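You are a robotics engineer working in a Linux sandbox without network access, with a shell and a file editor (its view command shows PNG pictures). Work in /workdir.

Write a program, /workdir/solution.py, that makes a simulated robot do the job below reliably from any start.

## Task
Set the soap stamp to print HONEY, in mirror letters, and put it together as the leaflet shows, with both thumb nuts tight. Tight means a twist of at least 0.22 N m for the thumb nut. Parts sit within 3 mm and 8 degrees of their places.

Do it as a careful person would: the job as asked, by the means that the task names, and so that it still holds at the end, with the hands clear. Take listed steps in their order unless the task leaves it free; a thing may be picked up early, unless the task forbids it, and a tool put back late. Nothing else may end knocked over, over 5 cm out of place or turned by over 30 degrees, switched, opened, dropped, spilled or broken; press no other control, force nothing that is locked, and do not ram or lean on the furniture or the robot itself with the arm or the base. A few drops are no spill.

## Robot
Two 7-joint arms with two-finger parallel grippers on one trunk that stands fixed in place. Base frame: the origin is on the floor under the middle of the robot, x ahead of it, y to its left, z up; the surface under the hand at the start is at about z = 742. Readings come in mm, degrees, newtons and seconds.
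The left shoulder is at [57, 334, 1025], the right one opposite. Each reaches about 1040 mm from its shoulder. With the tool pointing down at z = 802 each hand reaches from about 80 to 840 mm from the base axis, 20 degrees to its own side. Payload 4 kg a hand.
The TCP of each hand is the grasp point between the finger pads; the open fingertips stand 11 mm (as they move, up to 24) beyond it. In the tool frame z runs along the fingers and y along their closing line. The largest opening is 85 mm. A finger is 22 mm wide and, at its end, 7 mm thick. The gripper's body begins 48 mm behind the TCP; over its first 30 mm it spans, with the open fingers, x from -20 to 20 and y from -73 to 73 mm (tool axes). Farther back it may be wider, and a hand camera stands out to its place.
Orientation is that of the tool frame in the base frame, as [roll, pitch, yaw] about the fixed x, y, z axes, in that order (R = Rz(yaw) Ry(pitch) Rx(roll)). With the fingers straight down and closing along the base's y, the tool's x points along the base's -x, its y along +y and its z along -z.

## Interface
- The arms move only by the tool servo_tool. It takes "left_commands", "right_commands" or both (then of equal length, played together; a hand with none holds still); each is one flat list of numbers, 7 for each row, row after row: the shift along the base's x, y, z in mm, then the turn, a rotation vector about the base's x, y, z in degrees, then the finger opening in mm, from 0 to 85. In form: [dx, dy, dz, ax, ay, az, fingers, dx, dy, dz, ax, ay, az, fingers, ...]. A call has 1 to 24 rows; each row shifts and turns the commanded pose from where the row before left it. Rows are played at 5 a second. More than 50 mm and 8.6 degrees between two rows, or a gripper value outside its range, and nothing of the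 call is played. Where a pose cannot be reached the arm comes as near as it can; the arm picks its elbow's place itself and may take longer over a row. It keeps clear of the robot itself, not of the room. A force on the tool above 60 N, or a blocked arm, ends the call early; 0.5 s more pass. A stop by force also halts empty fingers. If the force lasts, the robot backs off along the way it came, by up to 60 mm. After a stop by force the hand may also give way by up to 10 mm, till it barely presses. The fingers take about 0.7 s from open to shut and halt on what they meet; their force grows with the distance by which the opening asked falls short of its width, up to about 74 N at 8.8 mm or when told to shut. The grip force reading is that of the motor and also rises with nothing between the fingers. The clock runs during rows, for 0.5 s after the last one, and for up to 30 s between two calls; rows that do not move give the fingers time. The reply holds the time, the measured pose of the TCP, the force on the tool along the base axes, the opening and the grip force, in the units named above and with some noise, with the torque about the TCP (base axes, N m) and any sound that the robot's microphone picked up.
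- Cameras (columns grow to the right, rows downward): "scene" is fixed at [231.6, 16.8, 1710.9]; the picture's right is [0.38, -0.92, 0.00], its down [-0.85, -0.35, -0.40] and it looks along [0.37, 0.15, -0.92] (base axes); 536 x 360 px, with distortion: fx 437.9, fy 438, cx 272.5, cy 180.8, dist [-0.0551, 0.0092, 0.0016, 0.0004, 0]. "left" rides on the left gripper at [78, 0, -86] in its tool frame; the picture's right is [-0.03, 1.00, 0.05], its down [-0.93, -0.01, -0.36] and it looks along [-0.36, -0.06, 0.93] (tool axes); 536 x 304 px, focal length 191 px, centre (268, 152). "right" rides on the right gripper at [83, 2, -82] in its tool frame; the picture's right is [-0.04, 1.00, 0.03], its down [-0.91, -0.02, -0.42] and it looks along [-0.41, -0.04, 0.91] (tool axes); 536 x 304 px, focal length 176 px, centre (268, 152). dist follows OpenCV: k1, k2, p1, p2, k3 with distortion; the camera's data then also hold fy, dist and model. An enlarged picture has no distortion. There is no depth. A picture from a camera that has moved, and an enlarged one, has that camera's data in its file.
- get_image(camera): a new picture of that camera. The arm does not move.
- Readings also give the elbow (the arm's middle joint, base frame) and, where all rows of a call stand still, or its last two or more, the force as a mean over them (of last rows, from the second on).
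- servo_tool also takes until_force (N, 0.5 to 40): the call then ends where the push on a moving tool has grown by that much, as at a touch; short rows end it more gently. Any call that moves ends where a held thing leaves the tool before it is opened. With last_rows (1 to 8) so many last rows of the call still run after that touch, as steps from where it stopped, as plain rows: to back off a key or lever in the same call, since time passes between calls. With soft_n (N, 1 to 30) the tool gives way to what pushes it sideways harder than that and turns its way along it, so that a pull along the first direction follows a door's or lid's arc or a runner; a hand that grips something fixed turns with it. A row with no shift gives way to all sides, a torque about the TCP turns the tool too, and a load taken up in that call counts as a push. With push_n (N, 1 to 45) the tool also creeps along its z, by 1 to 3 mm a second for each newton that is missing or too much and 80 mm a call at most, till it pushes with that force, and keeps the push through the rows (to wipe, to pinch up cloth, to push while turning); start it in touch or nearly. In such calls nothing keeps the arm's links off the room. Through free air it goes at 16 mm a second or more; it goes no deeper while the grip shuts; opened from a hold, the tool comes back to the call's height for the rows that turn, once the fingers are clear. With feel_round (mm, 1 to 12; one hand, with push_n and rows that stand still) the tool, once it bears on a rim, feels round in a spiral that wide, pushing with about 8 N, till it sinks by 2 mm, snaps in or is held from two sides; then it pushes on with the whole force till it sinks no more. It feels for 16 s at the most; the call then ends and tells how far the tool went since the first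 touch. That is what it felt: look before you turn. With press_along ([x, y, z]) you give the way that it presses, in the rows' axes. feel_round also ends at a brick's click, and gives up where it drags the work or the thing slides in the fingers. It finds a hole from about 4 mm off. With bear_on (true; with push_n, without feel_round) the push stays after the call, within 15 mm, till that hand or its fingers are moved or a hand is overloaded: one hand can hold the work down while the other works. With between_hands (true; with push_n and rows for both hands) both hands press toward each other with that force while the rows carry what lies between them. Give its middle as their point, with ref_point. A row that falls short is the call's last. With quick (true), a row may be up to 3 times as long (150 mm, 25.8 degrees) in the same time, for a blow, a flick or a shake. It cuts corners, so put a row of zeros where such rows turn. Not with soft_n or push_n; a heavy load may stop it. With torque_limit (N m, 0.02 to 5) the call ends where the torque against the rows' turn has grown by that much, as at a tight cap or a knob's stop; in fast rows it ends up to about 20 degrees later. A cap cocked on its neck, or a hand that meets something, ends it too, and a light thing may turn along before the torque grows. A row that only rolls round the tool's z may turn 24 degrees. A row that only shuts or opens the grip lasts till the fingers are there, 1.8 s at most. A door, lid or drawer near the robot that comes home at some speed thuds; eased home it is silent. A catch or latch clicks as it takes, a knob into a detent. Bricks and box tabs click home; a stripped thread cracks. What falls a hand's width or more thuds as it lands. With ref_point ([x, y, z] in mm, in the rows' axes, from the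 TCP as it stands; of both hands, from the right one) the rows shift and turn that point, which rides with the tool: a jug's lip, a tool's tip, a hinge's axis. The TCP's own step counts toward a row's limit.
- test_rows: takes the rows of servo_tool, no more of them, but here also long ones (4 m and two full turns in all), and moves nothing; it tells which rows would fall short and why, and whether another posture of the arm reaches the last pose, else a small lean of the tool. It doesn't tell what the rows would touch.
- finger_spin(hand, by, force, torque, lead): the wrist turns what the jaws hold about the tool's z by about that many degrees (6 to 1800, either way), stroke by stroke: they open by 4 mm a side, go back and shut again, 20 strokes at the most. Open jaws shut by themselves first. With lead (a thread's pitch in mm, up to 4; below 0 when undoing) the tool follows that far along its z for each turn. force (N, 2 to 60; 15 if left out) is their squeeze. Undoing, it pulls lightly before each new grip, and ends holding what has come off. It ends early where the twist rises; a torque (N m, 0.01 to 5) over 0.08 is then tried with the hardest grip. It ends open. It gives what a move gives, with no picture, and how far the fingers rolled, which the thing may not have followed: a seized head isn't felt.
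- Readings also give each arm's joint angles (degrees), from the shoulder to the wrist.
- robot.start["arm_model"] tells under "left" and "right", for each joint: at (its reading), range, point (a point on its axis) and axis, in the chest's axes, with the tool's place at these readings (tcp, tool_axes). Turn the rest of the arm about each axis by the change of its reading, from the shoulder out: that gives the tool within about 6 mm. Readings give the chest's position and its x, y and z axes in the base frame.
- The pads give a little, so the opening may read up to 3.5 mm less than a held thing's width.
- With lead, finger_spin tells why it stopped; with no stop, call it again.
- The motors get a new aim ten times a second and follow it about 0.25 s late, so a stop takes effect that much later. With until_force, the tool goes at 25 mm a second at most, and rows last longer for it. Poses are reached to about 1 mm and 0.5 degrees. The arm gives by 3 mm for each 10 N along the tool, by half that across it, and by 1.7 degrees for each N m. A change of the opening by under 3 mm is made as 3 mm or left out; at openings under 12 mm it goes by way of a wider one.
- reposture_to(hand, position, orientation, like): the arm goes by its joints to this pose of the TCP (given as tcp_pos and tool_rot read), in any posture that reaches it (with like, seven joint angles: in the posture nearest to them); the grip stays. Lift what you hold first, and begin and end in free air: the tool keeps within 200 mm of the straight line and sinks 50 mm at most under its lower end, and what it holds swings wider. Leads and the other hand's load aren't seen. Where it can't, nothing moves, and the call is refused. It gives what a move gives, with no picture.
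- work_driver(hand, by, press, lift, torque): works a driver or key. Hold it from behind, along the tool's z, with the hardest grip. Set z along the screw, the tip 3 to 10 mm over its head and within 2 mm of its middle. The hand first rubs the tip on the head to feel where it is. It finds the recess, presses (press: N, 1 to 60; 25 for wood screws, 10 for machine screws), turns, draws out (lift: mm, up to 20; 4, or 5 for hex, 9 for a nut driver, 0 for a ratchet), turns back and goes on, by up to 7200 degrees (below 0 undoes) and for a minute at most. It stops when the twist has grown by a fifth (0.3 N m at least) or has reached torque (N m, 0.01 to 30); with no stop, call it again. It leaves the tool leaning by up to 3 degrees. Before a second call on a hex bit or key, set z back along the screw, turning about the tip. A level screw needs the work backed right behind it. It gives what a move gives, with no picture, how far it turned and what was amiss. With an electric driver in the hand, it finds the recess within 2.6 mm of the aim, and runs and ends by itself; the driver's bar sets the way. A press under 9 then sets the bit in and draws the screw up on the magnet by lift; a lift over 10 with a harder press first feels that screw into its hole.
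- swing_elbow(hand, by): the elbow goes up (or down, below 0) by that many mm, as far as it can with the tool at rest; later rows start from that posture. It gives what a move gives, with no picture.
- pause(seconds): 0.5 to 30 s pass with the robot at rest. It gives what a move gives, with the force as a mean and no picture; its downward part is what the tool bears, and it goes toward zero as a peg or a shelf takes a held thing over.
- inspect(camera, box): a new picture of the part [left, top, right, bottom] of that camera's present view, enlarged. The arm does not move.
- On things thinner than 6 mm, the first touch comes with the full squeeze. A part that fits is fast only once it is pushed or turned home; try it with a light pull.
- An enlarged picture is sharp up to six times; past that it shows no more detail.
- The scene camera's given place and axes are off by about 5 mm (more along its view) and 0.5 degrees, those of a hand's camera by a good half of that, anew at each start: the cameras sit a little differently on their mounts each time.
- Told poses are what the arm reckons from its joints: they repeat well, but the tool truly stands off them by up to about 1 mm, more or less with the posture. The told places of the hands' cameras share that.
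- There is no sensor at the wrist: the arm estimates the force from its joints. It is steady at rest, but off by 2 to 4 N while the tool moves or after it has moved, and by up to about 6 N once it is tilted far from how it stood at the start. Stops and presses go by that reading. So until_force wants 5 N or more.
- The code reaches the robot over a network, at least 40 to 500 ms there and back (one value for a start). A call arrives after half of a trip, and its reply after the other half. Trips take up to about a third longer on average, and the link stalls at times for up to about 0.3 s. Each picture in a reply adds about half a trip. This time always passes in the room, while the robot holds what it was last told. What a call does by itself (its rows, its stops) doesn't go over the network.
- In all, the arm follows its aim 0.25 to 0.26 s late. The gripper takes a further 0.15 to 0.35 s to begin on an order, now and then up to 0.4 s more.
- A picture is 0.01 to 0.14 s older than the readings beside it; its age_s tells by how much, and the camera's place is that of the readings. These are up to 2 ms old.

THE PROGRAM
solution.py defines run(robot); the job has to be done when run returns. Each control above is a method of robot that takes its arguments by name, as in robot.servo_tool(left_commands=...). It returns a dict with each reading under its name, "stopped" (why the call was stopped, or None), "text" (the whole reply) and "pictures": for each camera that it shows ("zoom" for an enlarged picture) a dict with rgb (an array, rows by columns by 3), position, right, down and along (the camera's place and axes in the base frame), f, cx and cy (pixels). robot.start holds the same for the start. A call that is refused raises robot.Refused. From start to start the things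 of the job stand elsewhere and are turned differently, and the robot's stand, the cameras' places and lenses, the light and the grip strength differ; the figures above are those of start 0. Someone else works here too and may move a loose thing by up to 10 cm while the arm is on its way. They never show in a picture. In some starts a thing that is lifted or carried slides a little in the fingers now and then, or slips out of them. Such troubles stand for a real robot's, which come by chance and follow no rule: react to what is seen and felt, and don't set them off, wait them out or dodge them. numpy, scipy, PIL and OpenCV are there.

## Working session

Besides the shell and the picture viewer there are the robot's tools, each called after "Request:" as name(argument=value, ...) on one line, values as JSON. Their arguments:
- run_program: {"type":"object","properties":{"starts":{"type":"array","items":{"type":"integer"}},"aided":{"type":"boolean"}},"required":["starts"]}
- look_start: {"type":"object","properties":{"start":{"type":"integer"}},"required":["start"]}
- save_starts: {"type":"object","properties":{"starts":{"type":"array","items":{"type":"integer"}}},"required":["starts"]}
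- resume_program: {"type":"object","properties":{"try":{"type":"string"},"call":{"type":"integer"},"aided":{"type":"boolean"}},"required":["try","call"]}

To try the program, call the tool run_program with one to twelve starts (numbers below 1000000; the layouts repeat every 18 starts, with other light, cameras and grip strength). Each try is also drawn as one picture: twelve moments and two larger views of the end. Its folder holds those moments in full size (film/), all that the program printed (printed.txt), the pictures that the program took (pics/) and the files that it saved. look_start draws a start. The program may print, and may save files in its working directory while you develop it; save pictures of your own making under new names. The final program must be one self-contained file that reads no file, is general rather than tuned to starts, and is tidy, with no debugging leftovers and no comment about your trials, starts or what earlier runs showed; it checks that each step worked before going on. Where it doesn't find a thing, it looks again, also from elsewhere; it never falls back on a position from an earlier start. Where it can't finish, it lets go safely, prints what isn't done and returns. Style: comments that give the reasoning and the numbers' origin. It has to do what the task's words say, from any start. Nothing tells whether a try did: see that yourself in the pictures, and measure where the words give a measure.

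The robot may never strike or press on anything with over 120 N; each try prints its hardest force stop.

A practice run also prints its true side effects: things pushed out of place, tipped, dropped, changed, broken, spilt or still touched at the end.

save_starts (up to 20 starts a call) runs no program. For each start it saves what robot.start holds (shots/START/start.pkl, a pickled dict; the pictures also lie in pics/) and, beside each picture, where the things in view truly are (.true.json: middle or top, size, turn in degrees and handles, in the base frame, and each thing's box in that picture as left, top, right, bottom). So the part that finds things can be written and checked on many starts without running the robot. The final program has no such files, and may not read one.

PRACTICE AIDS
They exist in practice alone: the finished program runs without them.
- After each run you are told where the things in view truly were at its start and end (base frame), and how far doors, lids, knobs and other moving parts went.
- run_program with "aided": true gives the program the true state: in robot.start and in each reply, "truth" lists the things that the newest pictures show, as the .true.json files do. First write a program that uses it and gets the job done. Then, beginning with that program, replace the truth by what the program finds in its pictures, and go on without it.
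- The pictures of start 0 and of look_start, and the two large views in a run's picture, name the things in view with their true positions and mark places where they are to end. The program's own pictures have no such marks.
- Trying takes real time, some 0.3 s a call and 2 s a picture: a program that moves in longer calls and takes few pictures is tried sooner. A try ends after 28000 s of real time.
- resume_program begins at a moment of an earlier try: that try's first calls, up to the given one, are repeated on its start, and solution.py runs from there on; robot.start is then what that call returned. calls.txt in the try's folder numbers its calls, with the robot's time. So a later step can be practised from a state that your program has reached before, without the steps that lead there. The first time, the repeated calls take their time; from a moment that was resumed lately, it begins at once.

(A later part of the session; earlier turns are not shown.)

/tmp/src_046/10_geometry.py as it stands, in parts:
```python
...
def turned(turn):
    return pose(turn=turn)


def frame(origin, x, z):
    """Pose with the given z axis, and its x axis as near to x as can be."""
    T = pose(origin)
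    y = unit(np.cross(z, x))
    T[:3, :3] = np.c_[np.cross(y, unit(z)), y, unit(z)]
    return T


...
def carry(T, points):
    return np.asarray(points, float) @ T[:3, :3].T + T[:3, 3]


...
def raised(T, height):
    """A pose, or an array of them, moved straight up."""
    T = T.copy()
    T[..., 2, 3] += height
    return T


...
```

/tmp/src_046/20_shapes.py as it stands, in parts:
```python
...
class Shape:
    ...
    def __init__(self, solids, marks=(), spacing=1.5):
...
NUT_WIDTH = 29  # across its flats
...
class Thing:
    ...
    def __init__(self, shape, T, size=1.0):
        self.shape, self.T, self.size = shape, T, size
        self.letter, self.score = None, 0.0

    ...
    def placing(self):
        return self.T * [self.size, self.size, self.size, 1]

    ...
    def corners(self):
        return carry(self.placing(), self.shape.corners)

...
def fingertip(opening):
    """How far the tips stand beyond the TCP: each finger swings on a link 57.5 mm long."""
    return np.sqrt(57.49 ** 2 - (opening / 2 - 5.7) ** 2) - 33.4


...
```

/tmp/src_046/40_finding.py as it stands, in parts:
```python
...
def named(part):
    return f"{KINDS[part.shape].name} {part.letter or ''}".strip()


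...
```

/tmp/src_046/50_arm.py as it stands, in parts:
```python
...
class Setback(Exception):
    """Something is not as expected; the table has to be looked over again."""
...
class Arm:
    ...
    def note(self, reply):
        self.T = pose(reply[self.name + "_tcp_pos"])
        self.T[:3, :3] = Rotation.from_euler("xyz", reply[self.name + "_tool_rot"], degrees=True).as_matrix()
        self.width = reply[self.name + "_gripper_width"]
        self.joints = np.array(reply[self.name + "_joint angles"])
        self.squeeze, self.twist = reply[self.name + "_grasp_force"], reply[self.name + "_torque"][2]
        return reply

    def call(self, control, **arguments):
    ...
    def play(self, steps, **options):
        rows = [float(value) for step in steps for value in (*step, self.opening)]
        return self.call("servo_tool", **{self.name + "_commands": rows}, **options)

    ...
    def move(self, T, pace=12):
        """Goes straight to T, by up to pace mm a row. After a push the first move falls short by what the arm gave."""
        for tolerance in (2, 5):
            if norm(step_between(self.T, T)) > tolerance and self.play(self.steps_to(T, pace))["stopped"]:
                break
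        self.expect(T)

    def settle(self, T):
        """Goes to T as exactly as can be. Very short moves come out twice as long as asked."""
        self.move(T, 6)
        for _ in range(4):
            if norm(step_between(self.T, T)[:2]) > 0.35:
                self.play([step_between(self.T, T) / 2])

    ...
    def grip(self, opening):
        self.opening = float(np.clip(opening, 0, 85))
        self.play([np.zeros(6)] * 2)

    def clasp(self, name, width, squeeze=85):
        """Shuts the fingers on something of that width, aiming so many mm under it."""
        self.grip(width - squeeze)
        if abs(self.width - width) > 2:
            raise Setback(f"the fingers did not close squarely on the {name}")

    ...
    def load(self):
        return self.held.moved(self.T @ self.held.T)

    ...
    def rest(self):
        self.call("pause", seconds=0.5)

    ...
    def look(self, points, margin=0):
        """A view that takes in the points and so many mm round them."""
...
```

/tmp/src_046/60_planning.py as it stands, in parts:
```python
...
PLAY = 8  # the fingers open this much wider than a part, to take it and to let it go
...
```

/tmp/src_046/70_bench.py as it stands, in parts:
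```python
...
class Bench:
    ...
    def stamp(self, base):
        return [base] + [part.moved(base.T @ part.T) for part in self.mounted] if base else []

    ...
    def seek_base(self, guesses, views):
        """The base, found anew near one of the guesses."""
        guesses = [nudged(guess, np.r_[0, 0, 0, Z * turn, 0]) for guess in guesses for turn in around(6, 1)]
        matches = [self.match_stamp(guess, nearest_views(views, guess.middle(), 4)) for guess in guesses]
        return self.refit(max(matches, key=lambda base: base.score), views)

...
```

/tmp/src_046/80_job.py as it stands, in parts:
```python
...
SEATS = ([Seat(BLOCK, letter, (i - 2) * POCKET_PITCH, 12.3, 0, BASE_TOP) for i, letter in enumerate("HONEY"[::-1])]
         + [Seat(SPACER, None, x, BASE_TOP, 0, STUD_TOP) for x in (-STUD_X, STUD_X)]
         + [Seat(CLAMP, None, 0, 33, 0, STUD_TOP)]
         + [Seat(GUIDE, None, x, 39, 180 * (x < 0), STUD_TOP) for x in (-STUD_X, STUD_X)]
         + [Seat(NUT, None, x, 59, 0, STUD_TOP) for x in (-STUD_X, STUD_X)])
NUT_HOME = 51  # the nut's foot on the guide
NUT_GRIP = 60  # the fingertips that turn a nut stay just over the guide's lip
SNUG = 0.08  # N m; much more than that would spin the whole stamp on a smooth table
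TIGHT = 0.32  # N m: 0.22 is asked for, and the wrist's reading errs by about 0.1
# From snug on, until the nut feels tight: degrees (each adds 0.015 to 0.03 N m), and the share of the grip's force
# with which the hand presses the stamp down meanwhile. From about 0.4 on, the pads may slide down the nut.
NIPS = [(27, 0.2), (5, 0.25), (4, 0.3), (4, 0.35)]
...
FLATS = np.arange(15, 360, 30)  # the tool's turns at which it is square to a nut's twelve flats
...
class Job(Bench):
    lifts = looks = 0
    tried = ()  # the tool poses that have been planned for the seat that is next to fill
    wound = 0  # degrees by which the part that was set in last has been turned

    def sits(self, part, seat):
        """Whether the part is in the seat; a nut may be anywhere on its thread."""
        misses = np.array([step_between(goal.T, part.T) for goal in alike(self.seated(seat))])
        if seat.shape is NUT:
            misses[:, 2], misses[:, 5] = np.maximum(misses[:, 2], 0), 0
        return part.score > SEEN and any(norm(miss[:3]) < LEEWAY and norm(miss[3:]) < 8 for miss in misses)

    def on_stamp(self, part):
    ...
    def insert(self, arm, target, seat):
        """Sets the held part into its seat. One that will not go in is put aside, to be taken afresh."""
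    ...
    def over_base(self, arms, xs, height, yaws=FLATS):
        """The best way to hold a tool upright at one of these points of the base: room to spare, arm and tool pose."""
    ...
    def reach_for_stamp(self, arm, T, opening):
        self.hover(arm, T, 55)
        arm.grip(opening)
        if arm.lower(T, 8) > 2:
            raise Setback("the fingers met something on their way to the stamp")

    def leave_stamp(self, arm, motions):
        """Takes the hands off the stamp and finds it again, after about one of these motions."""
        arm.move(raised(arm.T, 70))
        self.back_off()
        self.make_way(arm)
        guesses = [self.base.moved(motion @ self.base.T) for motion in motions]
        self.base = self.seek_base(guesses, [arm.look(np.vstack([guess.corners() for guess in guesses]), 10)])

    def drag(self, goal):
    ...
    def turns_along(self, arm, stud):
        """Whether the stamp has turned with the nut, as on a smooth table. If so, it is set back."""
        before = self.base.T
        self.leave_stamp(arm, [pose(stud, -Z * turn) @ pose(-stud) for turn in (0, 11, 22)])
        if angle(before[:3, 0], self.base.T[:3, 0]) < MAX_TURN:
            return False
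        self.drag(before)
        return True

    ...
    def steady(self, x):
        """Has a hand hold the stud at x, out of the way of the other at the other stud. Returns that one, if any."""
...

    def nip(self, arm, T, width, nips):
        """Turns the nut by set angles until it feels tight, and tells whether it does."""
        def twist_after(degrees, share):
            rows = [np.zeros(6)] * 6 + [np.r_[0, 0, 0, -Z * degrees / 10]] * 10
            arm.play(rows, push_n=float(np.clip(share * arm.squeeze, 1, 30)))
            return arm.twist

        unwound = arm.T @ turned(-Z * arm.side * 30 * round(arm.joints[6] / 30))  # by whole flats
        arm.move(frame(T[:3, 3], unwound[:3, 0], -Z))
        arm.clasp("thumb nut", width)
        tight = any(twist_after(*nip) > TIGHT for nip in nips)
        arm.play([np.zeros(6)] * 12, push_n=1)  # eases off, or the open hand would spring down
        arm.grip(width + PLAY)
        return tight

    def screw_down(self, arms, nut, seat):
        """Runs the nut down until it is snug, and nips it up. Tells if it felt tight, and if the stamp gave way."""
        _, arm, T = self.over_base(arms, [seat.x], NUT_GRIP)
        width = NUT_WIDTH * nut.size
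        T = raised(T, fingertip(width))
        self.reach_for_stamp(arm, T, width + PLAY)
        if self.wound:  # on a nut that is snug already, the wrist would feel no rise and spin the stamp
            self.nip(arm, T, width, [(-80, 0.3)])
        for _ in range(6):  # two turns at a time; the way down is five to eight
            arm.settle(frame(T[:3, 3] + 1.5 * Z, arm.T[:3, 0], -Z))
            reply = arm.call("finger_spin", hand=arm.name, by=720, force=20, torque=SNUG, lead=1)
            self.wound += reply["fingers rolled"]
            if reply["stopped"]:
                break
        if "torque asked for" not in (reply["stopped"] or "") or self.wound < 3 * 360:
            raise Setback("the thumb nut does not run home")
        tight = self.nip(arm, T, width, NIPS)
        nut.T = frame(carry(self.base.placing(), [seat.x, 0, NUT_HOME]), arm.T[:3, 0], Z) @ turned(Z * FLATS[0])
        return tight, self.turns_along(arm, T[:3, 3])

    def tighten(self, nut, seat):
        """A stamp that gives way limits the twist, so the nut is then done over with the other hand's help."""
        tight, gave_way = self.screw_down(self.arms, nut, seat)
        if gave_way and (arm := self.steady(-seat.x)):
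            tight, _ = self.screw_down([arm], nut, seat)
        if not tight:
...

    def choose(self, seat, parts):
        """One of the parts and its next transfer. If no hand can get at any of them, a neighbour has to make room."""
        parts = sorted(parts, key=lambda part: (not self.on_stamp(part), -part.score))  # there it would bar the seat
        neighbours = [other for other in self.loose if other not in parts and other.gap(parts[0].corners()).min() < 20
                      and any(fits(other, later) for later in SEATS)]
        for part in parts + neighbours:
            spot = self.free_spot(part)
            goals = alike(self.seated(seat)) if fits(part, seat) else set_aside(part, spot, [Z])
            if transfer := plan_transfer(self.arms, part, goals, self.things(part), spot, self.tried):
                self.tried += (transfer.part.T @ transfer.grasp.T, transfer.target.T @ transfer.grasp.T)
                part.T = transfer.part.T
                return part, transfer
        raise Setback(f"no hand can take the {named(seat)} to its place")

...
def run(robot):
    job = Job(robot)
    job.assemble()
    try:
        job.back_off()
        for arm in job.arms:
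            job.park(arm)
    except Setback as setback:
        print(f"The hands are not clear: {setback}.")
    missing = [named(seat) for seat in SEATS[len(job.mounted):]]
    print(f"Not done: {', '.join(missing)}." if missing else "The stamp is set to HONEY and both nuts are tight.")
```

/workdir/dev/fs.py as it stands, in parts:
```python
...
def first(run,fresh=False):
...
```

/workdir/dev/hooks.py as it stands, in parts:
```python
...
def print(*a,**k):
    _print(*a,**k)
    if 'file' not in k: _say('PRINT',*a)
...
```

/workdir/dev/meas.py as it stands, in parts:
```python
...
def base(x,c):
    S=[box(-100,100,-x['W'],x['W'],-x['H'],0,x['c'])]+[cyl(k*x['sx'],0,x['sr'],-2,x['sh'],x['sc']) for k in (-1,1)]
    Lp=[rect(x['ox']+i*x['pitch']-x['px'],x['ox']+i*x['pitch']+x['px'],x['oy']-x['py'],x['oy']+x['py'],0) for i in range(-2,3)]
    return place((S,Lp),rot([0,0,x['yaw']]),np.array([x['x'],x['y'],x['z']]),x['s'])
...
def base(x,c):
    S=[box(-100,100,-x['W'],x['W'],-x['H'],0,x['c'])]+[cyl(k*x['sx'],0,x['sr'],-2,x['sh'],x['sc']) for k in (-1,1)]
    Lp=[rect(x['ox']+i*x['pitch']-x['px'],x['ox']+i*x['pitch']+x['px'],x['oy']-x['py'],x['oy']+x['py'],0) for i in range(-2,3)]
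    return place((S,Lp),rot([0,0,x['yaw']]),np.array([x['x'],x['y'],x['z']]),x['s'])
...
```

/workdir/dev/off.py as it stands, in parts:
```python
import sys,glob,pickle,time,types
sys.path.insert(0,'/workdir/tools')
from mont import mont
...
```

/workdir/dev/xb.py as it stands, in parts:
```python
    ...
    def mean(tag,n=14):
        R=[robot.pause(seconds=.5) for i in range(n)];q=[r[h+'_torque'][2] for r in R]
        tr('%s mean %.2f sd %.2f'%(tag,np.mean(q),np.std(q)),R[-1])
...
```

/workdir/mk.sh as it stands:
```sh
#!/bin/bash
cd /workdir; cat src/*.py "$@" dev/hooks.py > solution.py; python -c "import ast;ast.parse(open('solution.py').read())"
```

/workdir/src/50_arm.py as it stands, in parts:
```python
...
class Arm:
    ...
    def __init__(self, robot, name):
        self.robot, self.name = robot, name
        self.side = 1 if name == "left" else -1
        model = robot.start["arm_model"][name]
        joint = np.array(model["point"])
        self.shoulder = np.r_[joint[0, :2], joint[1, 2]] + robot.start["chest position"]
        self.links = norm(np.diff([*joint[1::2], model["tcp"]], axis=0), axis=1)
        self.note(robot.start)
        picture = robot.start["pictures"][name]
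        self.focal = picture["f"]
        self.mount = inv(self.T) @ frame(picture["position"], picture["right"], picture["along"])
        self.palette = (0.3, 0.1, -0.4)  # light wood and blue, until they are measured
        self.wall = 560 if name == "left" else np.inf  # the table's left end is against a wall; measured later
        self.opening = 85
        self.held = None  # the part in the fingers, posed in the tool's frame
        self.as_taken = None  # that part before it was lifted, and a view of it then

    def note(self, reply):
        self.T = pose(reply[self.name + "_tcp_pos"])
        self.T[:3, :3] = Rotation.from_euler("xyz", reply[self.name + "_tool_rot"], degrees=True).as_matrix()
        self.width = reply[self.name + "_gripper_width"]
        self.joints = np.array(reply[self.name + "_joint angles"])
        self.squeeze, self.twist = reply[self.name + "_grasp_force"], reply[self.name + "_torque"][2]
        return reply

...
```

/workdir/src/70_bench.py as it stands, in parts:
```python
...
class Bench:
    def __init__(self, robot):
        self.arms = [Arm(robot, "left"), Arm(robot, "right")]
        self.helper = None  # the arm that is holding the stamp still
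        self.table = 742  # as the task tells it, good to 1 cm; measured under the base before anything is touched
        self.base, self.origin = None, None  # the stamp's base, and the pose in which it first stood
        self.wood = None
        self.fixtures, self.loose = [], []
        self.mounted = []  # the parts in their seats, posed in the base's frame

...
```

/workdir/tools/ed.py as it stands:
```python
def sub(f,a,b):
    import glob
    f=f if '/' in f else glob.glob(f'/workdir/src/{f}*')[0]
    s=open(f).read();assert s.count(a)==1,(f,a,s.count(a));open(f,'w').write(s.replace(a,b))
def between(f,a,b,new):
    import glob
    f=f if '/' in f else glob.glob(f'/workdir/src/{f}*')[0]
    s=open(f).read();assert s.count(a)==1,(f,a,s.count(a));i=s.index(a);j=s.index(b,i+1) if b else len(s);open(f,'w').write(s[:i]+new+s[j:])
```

```bash
cd /workdir && cat > dev/tare.py <<'E'
import pickle,numpy as np,glob,sys
rows=[]
for f in sorted(sum((glob.glob(f'runs/{p}*/rec.pkl') for p in sys.argv[1:]),[])):
    st,L=pickle.load(open(f,'rb'))
    i=0;out=[]
    while i<len(L):
        n,name,k,r=L[i]
        if 'push_n' in k:
            h='left' if 'left_commands' in k else 'right'
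            j=i
            while 'push_n' in L[j][2]: j+=1
            tz=lambda a:L[a][3][h+'_torque'][2]
            turn=sum(k[h+'_commands'][5::7])
            pre=[tz(a) for a in range(i-6,i)];post=[tz(j),tz(j+1)]
            z=np.mean(pre[-4:]+post)
            rows.append(pre+post+[tz(i),turn])
            out.append('z%+.2f:'%z+','.join('%.2f'%(tz(a)-z) for a in range(i,j-1))+('u' if turn>0 else ''))
            g=L[i][3][h+'_grasp_force']
            i=j
        i+=1
    if out: print(f.split('/')[1],'g%.0f'%g,' | '.join(out))
R=np.array(rows);R=R[R[:,-1]<0]
print(len(R))
for name,z in dict(none=0*R[:,0],clasp=R[:,5],move=R[:,4],two=R[:,4:6].mean(1),open2=R[:,3:5].mean(1),three=R[:,3:6].mean(1),open3=R[:,2:5].mean(1),four=R[:,2:6].mean(1),open5=R[:,:5].mean(1),six=R[:,:6].mean(1)).items():
    print(name,'post err %.3f %.3f'%((R[:,6]-z).mean(),(R[:,6]-z).std()),'first nip %.3f %.3f'%((R[:,8]-z).mean(),(R[:,8]-z).std()), np.sort(R[:,8]-z)[:14].round(2))
E
python dev/tare.py 034 035 038 039 046
```

```text
034_start54 g62 z-0.11:0.70 | z-0.05:0.42
034_start56 g38 z+0.11:0.58 | z+0.12:0.50
034_start57 g79 z+0.10:0.27 | z+0.05:-0.02u | z-0.00:0.34 | z+0.12:0.21,0.27 | z+0.07:-0.05u | z+0.12:0.29
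034_start58 g68 z-0.06:0.48 | z-0.03:0.45
034_start59 g91 z-0.04:0.48 | z-0.14:0.37,0.52
034_start60 g80 z-0.26:0.65 | z-0.13:0.43,0.63
035_start61 g70 z+0.03:0.63 | z-0.00:0.48
035_start63 g62 z+0.00:0.60 | z-0.04:0.38
035_start64 g37 z+0.04:0.49 | z+0.06:0.46
035_start65 g42 z-0.03:0.41 | z-0.15:0.59
035_start67 g66 z+0.10:0.70 | z+0.10:0.51
038_start66 g97 z+0.07:0.54 | z+0.09:-0.06,0.88 | z-0.17:0.14u | z-0.04:-0.18,-0.04,0.37
038_start68 g76 z+0.10:0.66 | z+0.12:0.32
038_start69 g42 z-0.11:0.54 | z-0.07:0.52
038_start70 g76 z-0.04:0.79 | z-0.02:0.84
038_start71 g62 z-0.07:0.55 | z+0.00:0.46
038_start72 g48 z+0.01:0.60 | z+0.02:0.33
039_start74 g76 z+0.07:0.48 | z+0.07:0.60
039_start76 g88 z-0.06:0.37,0.51 | z+0.07:0.05u | z-0.03:0.51 | z-0.01:0.27,0.36 | z+0.08:-0.04u | z+0.01:0.48
039_start77 g71 z-0.07:0.46 | z+0.05:0.49
039_start78 g69 z-0.10:0.68 | z-0.01:0.49
046_start73 g39 z-0.02:0.57 | z-0.10:0.40,0.42,0.74
046_start75 g40 z+0.06:0.35 | z+0.15:0.45
046_start82 g59 z+0.12:0.73 | z-0.18:0.52
046_start89 g69 z+0.04:0.50 | z+0.03:0.50
046_start91 g50 z-0.04:0.77 | z+0.10:0.36
046_start93 g39 z-0.03:0.22,0.14,0.22,0.33 | z+0.09:0.06u | z+0.07:0.19,0.20,0.17,0.21 | z+0.03:0.10u | z+0.13:0.33 | z-0.12:0.31,0.42,0.35,0.26 | z-0.07:-0.01u | z-0.12:0.43,0.39,0.32,0.26 | z-0.06:-0.09u | z-0.08:0.23,0.21,0.20,0.21 | z-0.05:-0.08u | z-0.13:0.18,0.34,0.26,0.27 | z+0.02:-0.18u | z-0.14:0.22,0.45,0.42,0.36 | z-0.02:-0.30u | z-0.12:0.41,0.22,0.46 | z-0.05:-0.18u | z-0.10:0.26,0.40,0.35,0.34 | z-0.09:-0.02u | z-0.16:0.38,0.41,0.35,0.29
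68
none post err 0.001 0.105 first nip 0.436 0.198 [-0.22  0.03  0.05  0.08  0.15  0.15  0.19  0.19  0.22  0.23  0.26  0.26
  0.29  0.3 ]
clasp post err -0.002 0.099 first nip 0.433 0.186 [-0.27  0.08  0.15  0.17  0.17  0.19  0.22  0.23  0.23  0.24  0.24  0.25
  0.25  0.28]
move post err -0.002 0.089 first nip 0.433 0.193 [-0.3  -0.1   0.1   0.12  0.17  0.23  0.24  0.24  0.24  0.27  0.27  0.3
  0.3   0.3 ]
two post err -0.002 0.088 first nip 0.433 0.187 [-0.29 -0.01  0.14  0.17  0.18  0.19  0.22  0.24  0.26  0.27  0.27  0.29
  0.31  0.32]
open2 post err 0.005 0.074 first nip 0.440 0.188 [-0.24 -0.18  0.16  0.17  0.18  0.2   0.21  0.21  0.25  0.26  0.26  0.29
  0.31  0.32]
three post err 0.003 0.075 first nip 0.438 0.184 [-0.25 -0.1   0.17  0.17  0.19  0.19  0.2   0.24  0.24  0.25  0.29  0.29
  0.3   0.3 ]
open3 post err 0.009 0.069 first nip 0.444 0.184 [-0.18 -0.11  0.18  0.18  0.18  0.19  0.21  0.23  0.23  0.27  0.27  0.28
  0.29  0.3 ]
four post err 0.006 0.069 first nip 0.441 0.181 [-0.2  -0.06  0.17  0.18  0.18  0.2   0.22  0.23  0.23  0.26  0.26  0.3
  0.3   0.31]
open5 post err 0.013 0.067 first nip 0.448 0.180 [-0.14 -0.07  0.14  0.17  0.2   0.2   0.23  0.24  0.25  0.26  0.27  0.28
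  0.28  0.31]
six post err 0.010 0.066 first nip 0.445 0.178 [-0.16 -0.04  0.15  0.17  0.2   0.22  0.23  0.24  0.24  0.25  0.26  0.29
  0.29  0.31]
```

```bash
cd /workdir && diff -rq src /tmp/src_046; python - <<'E'
import sys
sys.path.insert(0,'/workdir/tools'); from ed import *
sub('50','''        self.note(robot.start)
''','''        self.idle_twists = collections.deque([0], 4)
        self.note(robot.start)
''')
sub('50','''        self.squeeze, self.twist = reply[self.name + "_grasp_force"], reply[self.name + "_torque"][2]
''','''        self.squeeze, twist = reply[self.name + "_grasp_force"], reply[self.name + "_torque"][2]
        if self.squeeze < 1:  # the twist's zero drifts with the posture; the empty hand tells by how much
            self.idle_twists.append(twist)
        self.twist = twist - np.mean(self.idle_twists)
''')
sub('80','''TIGHT = 0.32  # N m: 0.22 is asked for, and the wrist's reading errs by about 0.1
# From snug on, until the nut feels tight: degrees (each adds 0.015 to 0.03 N m), and the share of the grip's force
# with which the hand presses the stamp down meanwhile.''','''TIGHT = 0.29  # N m: 0.22 is asked for, and the wrist's reading errs by about 0.07
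# From snug on, until the nut feels tight: degrees (each adds 0.01 to 0.03 N m), and the share of the grip's force
# with which a lone hand presses the stamp down meanwhile.''')
sub('80','''    lifts = looks = 0
    tried = ()  # the tool poses that have been planned for the seat that is next to fill
    wound = 0  # degrees by which the part that was set in last has been turned
''','''    def __init__(self, robot):
        super().__init__(robot)
        self.lifts = self.looks = 0
        self.tried = ()  # the tool poses that have been planned for the seat that is next to fill
        self.wound = 0  # degrees by which the part that was set in last has been turned
        self.twists = {}  # for each nut's seat, the twist that was felt when it was last nipped up
''')
between('80','    def nip(self, arm, T, width, nips):','    def choose(self, seat, parts):','''    def nip(self, arm, T, width, nips):
        """Turns the nut by set angles until it feels tight, and returns the greatest twist that was felt."""
        unwound = arm.T @ turned(-Z * arm.side * 30 * round(arm.joints[6] / 30))  # by whole flats
        arm.move(frame(T[:3, 3], unwound[:3, 0], -Z))
        arm.clasp("thumb nut", width)
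        twist = 0
        for degrees, share in nips:
            rows = [np.zeros(6)] * 6 + [np.r_[0, 0, 0, -Z * degrees / 10]] * 10
            arm.play(rows, push_n=1 if self.helper else float(np.clip(share * arm.squeeze, 1, 30)))
            twist = max(twist, arm.twist)
            if twist > TIGHT:
                break
        arm.play([np.zeros(6)] * 12, push_n=1)  # eases off, or the open hand would spring down
        arm.grip(width + PLAY)
        return twist

    def screw_down(self, arms, nut, seat):
        """Runs the nut down until it is snug, and nips it up. Tells whether it got tight with the stamp at rest."""
        _, arm, T = self.over_base(arms, [seat.x], NUT_GRIP)
        width = NUT_WIDTH * nut.size
        T = raised(T, fingertip(width))
        self.reach_for_stamp(arm, T, width + PLAY)
        if self.wound:  # on a nut that is snug already, the wrist would feel no rise and spin the stamp
            self.nip(arm, T, width, [(-80, 0.3)])
        for _ in range(6):  # two turns at a time; the way down is five to eight
            arm.settle(frame(T[:3, 3] + 1.5 * Z, arm.T[:3, 0], -Z))
            reply = arm.call("finger_spin", hand=arm.name, by=720, force=20, torque=SNUG, lead=1)
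            self.wound += reply["fingers rolled"]
            if reply["stopped"]:
                break
        if "torque asked for" not in (reply["stopped"] or "") or self.wound < 3 * 360:
            raise Setback("the thumb nut does not run home")
        self.twists[seat] = self.nip(arm, T, width, NIPS)
        nut.T = frame(carry(self.base.placing(), [seat.x, 0, NUT_HOME]), arm.T[:3, 0], Z) @ turned(Z * FLATS[0])
        return not self.turns_along(arm, T[:3, 3]) and self.twists[seat] > TIGHT

    def tighten(self, nut, seat):
        """One hand tries first. If that does not do, the nut is done over while the other hand holds the stamp."""
        for _ in range(3):
            arm = self.steady(-seat.x) if seat in self.twists else None
            if not arm and self.twists.get(seat, 0) > 2 * SNUG:  # a lone hand would now only spin the stamp
                return
            if self.screw_down([arm] if arm else self.arms, nut, seat):
                return

''')
sub('80','for turn in (0, 11, 22)])','for turn in (0, 12, 24, 36)])')
sub('80','''        self.base = self.seek_base(guesses, [arm.look(np.vstack([guess.corners() for guess in guesses]), 10)])
''','''        seen = self.seek_base(guesses, [arm.look(np.vstack([guess.corners() for guess in guesses]), 10)])
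        if seen.score < 0.8:  # with the clamp on it, the stamp scores 2 or more
            raise Setback("the stamp is not where the hand should have left it")
        self.base = seen
''')
sub('80','''    missing = [named(seat) for seat in SEATS[len(job.mounted):]]
''','''    missing = [named(seat) for seat in SEATS[len(job.mounted):]]
    missing += [f"tightening a nut beyond {twist:.2f} N m" for twist in job.twists.values() if twist <= TIGHT]
''')
E
cat tools/ed.py; grep -n "def choose" src/80_job.py; grep -n "def nip" src/80_job.py; ./mk.sh; awk 'length>120' src/*.py; python -m pyflakes <(cat src/*.py) 2>&1 | head
cat runs/03[4589]*/log.txt runs/046*/log.txt | awk '/NIP|CLASP/{p=1} /SEEK/&&p{print $(NF-2);p=0}' | sort -n | head -14 | tr '\n' ' '
```

```text
def sub(f,a,b):
    import glob
    f=f if '/' in f else glob.glob(f'/workdir/src/{f}*')[0]
    s=open(f).read();assert s.count(a)==1,(f,a,s.count(a));open(f,'w').write(s.replace(a,b))
def between(f,a,b,new):
    import glob
    f=f if '/' in f else glob.glob(f'/workdir/src/{f}*')[0]
    s=open(f).read();assert s.count(a)==1,(f,a,s.count(a));i=s.index(a);j=s.index(b,i+1) if b else len(s);open(f,'w').write(s[:i]+new+s[j:])
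296:    def choose(self, seat, parts):
251:    def nip(self, arm, T, width, nips):
python3.13: No module named pyflakes
0.21 0.22 0.28 0.32 0.32 0.33 1.72 1.77 2.21 2.38 2.53 2.63 2.69 2.71 
```

```bash
cd /workdir && sed -n '1,60p' runs/046_start73/log.txt | grep -vE "^    (nut|guide|spacer|clamp|fitt|leaf)" | cut -c1-190; grep -B8 "did not close squarely" runs/046_start75/log.txt | cut -c1-190
```

```text
[208 133 v21]   LEANING [560.   180.   765.62] block [558.5 180.2 761.4] y37.7 t100.4 s0.64
[208 133 v21] STOCK table 749.6 size 1.067 wall 614
    base [669.7  15.9 781.6] y-156.6 t0.0 s0.00
    type_board [670.  262.5 758.2] y79.1 t0.0 s0.47
    O [762.7 159.4 757.1] y14.5 t90.0 s0.70
    N [640.4 150.3 768.3] y171.6 t0.0 s0.69
    L [618.6 249.9 776.8] y79.4 t0.0 s0.54
    E [775.5 261.5 768.3] y-62.2 t0.0 s0.52
    K [627.4 292.2 776.8] y-101.5 t0.0 s0.52
    Y [783.  241.1 768.3] y27.6 t0.0 s0.49
    block [558.5 180.2 762.1] y37.7 t100.4 s0.64
[208 133 v21] PLAN left Y [783.  241.1 768.3] y27.6 t0.0 s0.49 -> Y [450.    0.  768.3] y150.0 t0.0 s0.49 w14.9 tilt 30/30 tip [ 0.  -7.3 20.9] 
[215 173 v23]   SEEN Y [782.4 242.  768.3] y27.9 t0.0 s0.46 d [-0.6  0.9  0.3]
[219 181 v23]   LOWER 8 short 1.0 [-0.1  0.4] F [-0.7, 0.9, -0.4]
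[222 184 v24]   HOLD w14.9/14.9 off [0.6 0.1 1.1] r1.0
[228 198 v25]   SLIDE [-3.6 -6. ] r24.1
[235 210 v25]   reply servo_tool {'until_force': 6} stopped in row 6 (left hand): force | 
[235 210 v25]   LOWER 6 short 6.3 [-0.7  0.1] F [0.3, -2.5, 2.0]
[235 210 v25] PRINT Looking again: something lies where the letter block Y was to be put down.
[241 217 v26]   SLIDE [0.2 0.1] r17.5
[248 229 v26]   reply servo_tool {'until_force': 6} stopped in row 5 (left hand): force | 
[248 229 v26]   LOWER 6 short -0.0 [ 0.4 -0.3] F [0.3, -0.5, 0.3]
[253 235 v27]   LOW examine Y [0.1]
[253 235 v27] PRINT Looking again: the letter block Y is not where it should be.
[435 331 v43]   SEEK d [-0.1 -0.1  0. ] 0.79 max 0.1
[435 331 v43] STOCK table 749.6 size 1.067 wall 614
    base [669.6  15.8 781.6] y-156.6 t0.0 s0.79
    type_board [670.1 262.7 758.2] y79.1 t0.0 s0.53
    N [640.4 150.4 768.3] y171.7 t0.0 s0.76
    O [762.8 159.5 757.1] y-35.1 t90.0 s0.70
    K [627.3 292.4 776.8] y-101.1 t0.0 s0.65
    E [775.6 261.6 768.3] y-63.1 t0.0 s0.64
    block [558.5 180.3 762.2] y36.5 t100.3 s0.61
    L [618.5 250.3 776.8] y79.1 t0.0 s0.55
    block [345.5 -19.2 761.4] y-30.2 t90.0 s0.60
[435 331 v43] PLAN left block [558.5 180.3 762.2] y36.5 t100.3 s0.61 -> block [450.    0.  757.1] y0.0 t90.0 s0.61 w23.5 tilt 30/0 tip [-1.1  0.  17.1] 
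[442 371 v45]   SEEN block [558.7 179.8 762.2] y38.4 t100.3 s0.50 d [-0.4 -0.7  1.9]
[449 383 v46]   HOLD w23.8/23.5 off [0.3 0.  0.4] r0.2
[459 400 v47]   reply servo_tool {'until_force': 6} stopped in row 4 (left hand): force | 
[459 400 v47]   LOWER 6 short 0.2 [-0.2 -0. ] F [-0.6, -0.1, 1.4]
[467 409 v49]   SEEN block [449.9  -0.1 757.1] y89.9 t90.0 s0.54 d [ 0.3 -0.1 -0.4]
[467 409 v49] PLAN left block [345.5 -19.2 761.4] y-30.2 t90.0 s0.60 -> block [458.   84.  761.4] y30.0 t90.0 s0.60 w14.9 tilt 0/0 tip [ 0.  -3.2 17.1] 
[322 296 v40]   LOWER 12 short 0.5 [ 0.3 -0.4] F [1.2, -0.2, 6.4]
[331 306 v42]   SEEN N [664.3  -8.8 767.4] y179.0 t0.0 s0.64 d [ 0.2  0.5 -0.2]
[331 306 v42]   SITS True [0.4 0.  0. ]
[331 306 v42]   SITS True [0.4 0.  0. ]
[331 306 v42] PLAN right block [547.6 279.7 746.3] y-178.1 t90.0 s0.48 -> block [450.   0. 756.] y-30.0 t0.0 s0.48 w20.4 tilt 30/60 tip [ 0.8  0.  15.3] final
[339 324 v44]   SEEN O [546.8 280.1 746.3] y-178.7 t90.0 s0.58 d [-0.8  0.2 -0.6]
[339 324 v44] PLAN right O [546.8 280.1 746.3] y-178.7 t90.0 s0.58 -> O [450.   0. 756.] y-60.0 t0.0 s0.58 w20.4 tilt 30/60 tip [ 0.8  0.  15.3] 
[346 333 v46]   SEEN O [547.  280.  746.3] y-178.6 t90.0 s0.50 d [ 0.1 -0.   0.1]
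[351 342 v46] PRINT Looking again: the fingers did not close squarely on the letter block O.
```

```bash
cd /workdir && python - <<'E'
import sys
sys.path.insert(0,'/workdir/tools'); from ed import *
sub('80','the stamp scores 2 or more','the stamp scores 1.7 or more')
E
./mk.sh; rm -rf runs/*/pics
```

```text
(no output)
```

Request:
run_program(starts=[93,79,80,81,83,84])

```text
start 93: the program ran to its end; ended at 1591 s after 973 calls; force stops 0; side effects: none; picture: runs/048_start93/film.png
truly, at the start (base frame, mm): stamp base middle [664.0, -10.0, 767.0], turned -1.0 degrees; brass letter h block middle [768.0, 142.0, 755.0], turned 2.0 degrees; brass letter o block middle [549.0, 268.0, 746.0], turned 24.0 degrees; brass letter n block middle [634.0, 127.0, 756.0], turned -128.0 degrees; brass letter e block middle [614.0, 276.0, 763.0], turned 92.0 degrees; brass letter y block middle [752.0, 228.0, 755.0], turned 64.0 degrees; window clamp middle [733.0, -247.0, 763.0], turned 96.0 degrees; black spacer middle [575.0, -228.0, 753.0], turned 77.0 degrees; red bar guide middle [654.0, -183.0, 756.0], turned -81.0 degrees; black spacer middle [591.0, -293.0, 753.0], turned 7.0 degrees; red bar guide middle [650.0, -283.0, 756.0], turned -94.0 degrees; thumb nut middle [605.0, -175.0, 754.0], turned -130.0 degrees; thumb nut middle [557.0, -335.0, 754.0], turned 128.0 degrees; fittings board middle [659.0, -254.0, 749.0], turned -94.0 degrees; brass letter l block middle [616.0, 202.0, 763.0], turned 92.0 degrees; brass letter k block middle [615.0, 239.0, 763.0], turned -88.0 degrees
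truly, at the end (base frame, mm): stamp base middle [625.0, -27.0, 767.0], turned -19.0 degrees; brass letter h block middle [651.0, -36.0, 768.0], turned -19.0 degrees; brass letter o block middle [638.0, -32.0, 767.0], turned 161.0 degrees; brass letter n block middle [625.0, -27.0, 767.0], turned 161.0 degrees; brass letter e block middle [612.0, -23.0, 768.0], turned -19.0 degrees; brass letter y block middle [599.0, -18.0, 768.0], turned -19.0 degrees; window clamp middle [624.0, -27.0, 776.0], turned -19.0 degrees; black spacer middle [560.0, -5.0, 765.0], turned 74.0 degrees; red bar guide middle [570.0, -9.0, 785.0], turned 162.0 degrees; black spacer middle [690.0, -49.0, 765.0], turned 4.0 degrees; red bar guide middle [678.0, -46.0, 785.0], turned -19.0 degrees; thumb nut middle [560.0, -5.0, 795.0], turned 107.0 degrees; thumb nut middle [689.0, -49.0, 795.0], turned 9.0 degrees; brass letter k block middle [615.0, 239.0, 763.0], turned -88.0 degrees; brass letter l block middle [616.0, 202.0, 763.0], turned 92.0 degrees; type board middle [657.0, 222.0, 747.0], turned -88.0 degrees
Not done: tightening a nut beyond 0.28 N m.

start 79: the program ran to its end; ended at 2346 s after 2101 calls; force stops 0; side effects: none; picture: runs/048_start79/film.png
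truly, at the start (base frame, mm): stamp base middle [584.0, 107.0, 775.0], turned 12.0 degrees; brass letter h block middle [638.0, 292.0, 770.0], turned 78.0 degrees; brass letter o block middle [702.0, 205.0, 751.0], turned 170.0 degrees; brass letter n block middle [565.0, 199.0, 762.0], turned -179.0 degrees; brass letter e block middle [737.0, 322.0, 751.0], turned 125.0 degrees; brass letter y block middle [646.0, 333.0, 770.0], turned -102.0 degrees; window clamp middle [693.0, -165.0, 768.0], turned 92.0 degrees; black spacer middle [541.0, -157.0, 758.0], turned 4.0 degrees; red bar guide middle [614.0, -128.0, 761.0], turned 32.0 degrees; black spacer middle [568.0, -204.0, 758.0], turned 51.0 degrees; red bar guide middle [621.0, -248.0, 761.0], turned -108.0 degrees; thumb nut middle [545.0, -98.0, 759.0], turned -18.0 degrees; thumb nut middle [456.0, -260.0, 752.0], turned -55.0 degrees; brass letter l block middle [547.0, 290.0, 770.0], turned 78.0 degrees; brass letter k block middle [556.0, 330.0, 770.0], turned -102.0 degrees; type board middle [597.0, 300.0, 752.0], turned -102.0 degrees
truly, at the end (base frame, mm): stamp base middle [593.0, 110.0, 775.0], turned 11.0 degrees; brass letter h block middle [563.0, 104.0, 775.0], turned -169.0 degrees; brass letter o block middle [578.0, 107.0, 775.0], turned 11.0 degrees; brass letter n block middle [594.0, 110.0, 775.0], turned -169.0 degrees; brass letter e block middle [609.0, 113.0, 775.0], turned -169.0 degrees; brass letter y block middle [624.0, 116.0, 775.0], turned -169.0 degrees; window clamp middle [593.0, 111.0, 784.0], turned 11.0 degrees; black spacer middle [669.0, 125.0, 772.0], turned 14.0 degrees; red bar guide middle [657.0, 123.0, 795.0], turned 11.0 degrees; black spacer middle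 [518.0, 95.0, 772.0], turned 92.0 degrees; red bar guide middle [530.0, 98.0, 795.0], turned -169.0 degrees; thumb nut middle [669.0, 125.0, 806.0], turned -120.0 degrees; thumb nut middle [518.0, 95.0, 806.0], turned -5.0 degrees; brass letter k block middle [556.0, 330.0, 770.0], turned -102.0 degrees; brass letter l block middle [547.0, 290.0, 770.0], turned 78.0 degrees; type board middle [597.0, 300.0, 752.0], turned -102.0 degrees
Looking again: the stamp base is not where it was.
Looking again: the thumb nut has slipped out of the fingers.
Looking again: the thumb nut has slipped out of the fingers.
Looking again: the thumb nut has slipped out of the fingers.
Looking again: the thumb nut has slipped out of the fingers.
The stamp is set to HONEY and both nuts are tight.

start 80: the program ran to its end; ended at 1680 s after 1125 calls; force stops 0; side effects: none; picture: runs/048_start80/film.png
truly, at the start (base frame, mm): stamp base middle [618.0, 147.0, 768.0], turned -31.0 degrees; brass letter h block middle [690.0, 396.0, 764.0], turned 89.0 degrees; brass letter o block middle [760.0, 400.0, 756.0], turned -160.0 degrees; brass letter n block middle [753.0, 330.0, 746.0], turned -3.0 degrees; brass letter e block middle [575.0, 370.0, 764.0], turned 2.0 degrees; brass letter y block middle [770.0, 350.0, 756.0], turned -114.0 degrees; window clamp middle [699.0, -121.0, 766.0], turned 97.0 degrees; black spacer middle [554.0, -114.0, 754.0], turned 51.0 degrees; red bar guide middle [620.0, -79.0, 758.0], turned 40.0 degrees; black spacer middle [712.0, 9.0, 746.0], turned -106.0 degrees; red bar guide middle [636.0, -166.0, 758.0], turned 89.0 degrees; thumb nut middle [598.0, 4.0, 747.0], turned 53.0 degrees; thumb nut middle [573.0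, -266.0, 756.0], turned 66.0 degrees; fittings board middle [651.0, -142.0, 750.0], turned -74.0 degrees; brass letter l block middle [609.0, 341.0, 764.0], turned 89.0 degrees; brass letter k block middle [609.0, 379.0, 764.0], turned -91.0 degrees
truly, at the end (base frame, mm): stamp base middle [618.0, 147.0, 768.0], turned -31.0 degrees; brass letter n block middle [618.0, 147.0, 768.0], turned 149.0 degrees; brass letter e block middle [605.0, 154.0, 768.0], turned -31.0 degrees; brass letter y block middle [593.0, 162.0, 768.0], turned -31.0 degrees; window clamp middle [617.0, 147.0, 777.0], turned 149.0 degrees; black spacer middle [677.0, 111.0, 765.0], turned 69.0 degrees; red bar guide middle [568.0, 177.0, 786.0], turned 149.0 degrees; black spacer middle [558.0, 184.0, 765.0], turned -91.0 degrees; red bar guide middle [667.0, 117.0, 786.0], turned -32.0 degrees; thumb nut middle [558.0, 183.0, 796.0], turned 26.0 degrees; thumb nut middle [677.0, 111.0, 796.0], turned 89.0 degrees; brass letter k block middle [609.0, 379.0, 764.0], turned -91.0 degrees; brass letter l block middle [609.0, 341.0, 764.0], turned 89.0 degrees; type board middle [651.0, 359.0, 747.0], turned -91.0 degrees
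Looking again: the thumb nut is not where it should be.
The stamp is set to HONEY and both nuts are tight.

start 81: the program ran to its end; ended at 1783 s after 1354 calls; force stops 0; side effects: none; picture: runs/048_start81/film.png
truly, at the start (base frame, mm): stamp base middle [579.0, 57.0, 774.0], turned -174.0 degrees; brass letter h block middle [458.0, 382.0, 754.0], turned -86.0 degrees; brass letter o block middle [610.0, 221.0, 761.0], turned 126.0 degrees; brass letter n block middle [527.0, 232.0, 761.0], turned 60.0 degrees; brass letter e block middle [739.0, 380.0, 754.0], turned 102.0 degrees; brass letter y block middle [507.0, 255.0, 754.0], turned 98.0 degrees; window clamp middle [675.0, -97.0, 767.0], turned 88.0 degrees; black spacer middle [500.0, -124.0, 757.0], turned -147.0 degrees; red bar guide middle [576.0, -88.0, 761.0], turned -169.0 degrees; black spacer middle [586.0, -44.0, 757.0], turned 57.0 degrees; red bar guide middle [581.0, -172.0, 761.0], turned -18.0 degrees; thumb nut middle [501.0, -73.0, 758.0], turned 123.0 degrees; thumb nut middle [522.0, -236.0, 758.0], turned -97.0 degrees; brass letter l block middle [571.0, 305.0, 769.0], turned 101.0 degrees; brass letter k block middle [563.0, 346.0, 769.0], turned -79.0 degrees; type board middle [614.0, 335.0, 751.0], turned -79.0 degrees
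truly, at the end (base frame, mm): stamp base middle [579.0, 57.0, 774.0], turned -174.0 degrees; brass letter h block middle [548.0, 53.0, 774.0], turned 7.0 degrees; brass letter o block middle [564.0, 55.0, 774.0], turned -174.0 degrees; brass letter n block middle [580.0, 57.0, 774.0], turned 6.0 degrees; brass letter e block middle [595.0, 58.0, 774.0], turned -174.0 degrees; brass letter y block middle [610.0, 60.0, 774.0], turned -174.0 degrees; window clamp middle [580.0, 57.0, 784.0], turned 6.0 degrees; black spacer middle [657.0, 65.0, 771.0], turned -113.0 degrees; red bar guide middle [515.0, 50.0, 795.0], turned -174.0 degrees; black spacer middle [503.0, 48.0, 771.0], turned 44.0 degrees; red bar guide middle [644.0, 64.0, 795.0], turned 6.0 degrees; thumb nut middle [502.0, 48.0, 805.0], turned 128.0 degrees; thumb nut middle [657.0, 65.0, 805.0], turned -29.0 degrees; brass letter k block middle [563.0, 346.0, 769.0], turned -79.0 degrees; brass letter l block middle [571.0, 305.0, 769.0], turned 101.0 degrees; type board middle [614.0, 335.0, 751.0], turned -79.0 degrees
Looking again: the letter block is not where it should be.
The stamp is set to HONEY and both nuts are tight.

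start 83: the program ran to its end; ended at 2001 s after 1275 calls; force stops 0; side effects: none; picture: runs/048_start83/film.png
truly, at the start (base frame, mm): stamp base middle [590.0, 105.0, 772.0], turned 49.0 degrees; brass letter h block middle [676.0, 219.0, 761.0], turned -145.0 degrees; brass letter o block middle [717.0, 233.0, 761.0], turned 95.0 degrees; brass letter n block middle [559.0, 383.0, 768.0], turned 82.0 degrees; brass letter e block middle [542.0, 272.0, 768.0], turned 82.0 degrees; brass letter y block middle [544.0, 220.0, 761.0], turned 108.0 degrees; window clamp middle [644.0, -158.0, 770.0], turned 86.0 degrees; black spacer middle [522.0, -207.0, 758.0], turned -141.0 degrees; red bar guide middle [524.0, -115.0, 762.0], turned -156.0 degrees; black spacer middle [588.0, -45.0, 758.0], turned 82.0 degrees; red bar guide middle [571.0, -199.0, 762.0], turned 159.0 degrees; thumb nut middle [520.0, -67.0, 760.0], turned 57.0 degrees; thumb nut middle [528.0, -256.0, 753.0], turned 133.0 degrees; brass letter l block middle [548.0, 309.0, 768.0], turned 82.0 degrees; brass letter k block middle [553.0, 346.0, 768.0], turned -98.0 degrees; fittings board middle [586.0, -142.0, 754.0], turned -86.0 degrees
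truly, at the end (base frame, mm): stamp base middle [590.0, 105.0, 772.0], turned 50.0 degrees; brass letter h block middle [571.0, 84.0, 773.0], turned 50.0 degrees; brass letter o block middle [581.0, 94.0, 773.0], turned -130.0 degrees; brass letter n block middle [590.0, 105.0, 773.0], turned 50.0 degrees; brass letter e block middle [599.0, 115.0, 773.0], turned -130.0 degrees; brass letter y block middle [608.0, 126.0, 773.0], turned -130.0 degrees; window clamp middle [590.0, 105.0, 781.0], turned 50.0 degrees; black spacer middle [635.0, 157.0, 770.0], turned -123.0 degrees; red bar guide middle [627.0, 149.0, 791.0], turned 50.0 degrees; black spacer middle [545.0, 52.0, 770.0], turned 85.0 degrees; red bar guide middle [553.0, 61.0, 791.0], turned -130.0 degrees; thumb nut middle [545.0, 52.0, 800.0], turned 83.0 degrees; thumb nut middle [635.0, 158.0, 800.0], turned -69.0 degrees; brass letter k block middle [553.0, 346.0, 768.0], turned -98.0 degrees; brass letter l block middle [548.0, 309.0, 768.0], turned 82.0 degrees; type board middle [592.0, 321.0, 752.0], turned -98.0 degrees
Looking again: the letter block H has slipped out of the fingers.
Looking again: the thumb nut has slipped out of the fingers.
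The stamp is set to HONEY and both nuts are tight.

start 84: the program ran to its end; ended at 2740 s after 1787 calls; force stops 0; side effects: none; picture: runs/048_start84/film.png
truly, at the start (base frame, mm): stamp base middle [669.0, 132.0, 771.0], turned -97.0 degrees; brass letter h block middle [755.0, 379.0, 747.0], turned -17.0 degrees; brass letter o block middle [740.0, 272.0, 758.0], turned 121.0 degrees; brass letter n block middle [486.0, 384.0, 747.0], turned 62.0 degrees; brass letter e block middle [684.0, 265.0, 758.0], turned -98.0 degrees; brass letter y block middle [590.0, 198.0, 751.0], turned 5.0 degrees; window clamp middle [753.0, -123.0, 764.0], turned 100.0 degrees; black spacer middle [599.0, -73.0, 754.0], turned 87.0 degrees; red bar guide middle [674.0, -72.0, 758.0], turned 178.0 degrees; black spacer middle [780.0, 23.0, 747.0], turned 112.0 degrees; red bar guide middle [610.0, -146.0, 758.0], turned -169.0 degrees; thumb nut middle [621.0, 2.0, 748.0], turned 81.0 degrees; thumb nut middle [621.0, -218.0, 756.0], turned -8.0 degrees; fittings board middle [681.0, -127.0, 749.0], turned -91.0 degrees; brass letter l block middle [590.0, 331.0, 767.0], turned 108.0 degrees; brass letter k block middle [577.0, 371.0, 767.0], turned -72.0 degrees
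truly, at the end (base frame, mm): stamp base middle [668.0, 132.0, 771.0], turned -97.0 degrees; brass letter h block middle [665.0, 101.0, 772.0], turned -97.0 degrees; brass letter o block middle [667.0, 116.0, 772.0], turned -97.0 degrees; brass letter n block middle [669.0, 132.0, 772.0], turned -97.0 degrees; brass letter e block middle [670.0, 148.0, 772.0], turned -97.0 degrees; brass letter y block middle [672.0, 163.0, 772.0], turned -96.0 degrees; window clamp middle [668.0, 132.0, 781.0], turned 83.0 degrees; black spacer middle [659.0, 54.0, 769.0], turned 95.0 degrees; red bar guide middle [660.0, 68.0, 792.0], turned -97.0 degrees; red bar guide middle [676.0, 196.0, 792.0], turned 83.0 degrees; thumb nut middle [660.0, 55.0, 803.0], turned 121.0 degrees; thumb nut middle [677.0, 209.0, 803.0], turned 21.0 degrees; brass letter k block middle [577.0, 371.0, 767.0], turned -72.0 degrees; brass letter l block middle [590.0, 331.0, 767.0], turned 108.0 degrees; type board middle [628.0, 365.0, 748.0], turned -73.0 degrees
Looking again: no hand can take the letter block N to its place.
Looking again: the letter block O has slipped out of the fingers.
Looking again: the thumb nut has slipped out of the fingers.
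Looking again: the thumb nut has slipped out of the fingers.
The stamp is set to HONEY and both nuts are tight.
```

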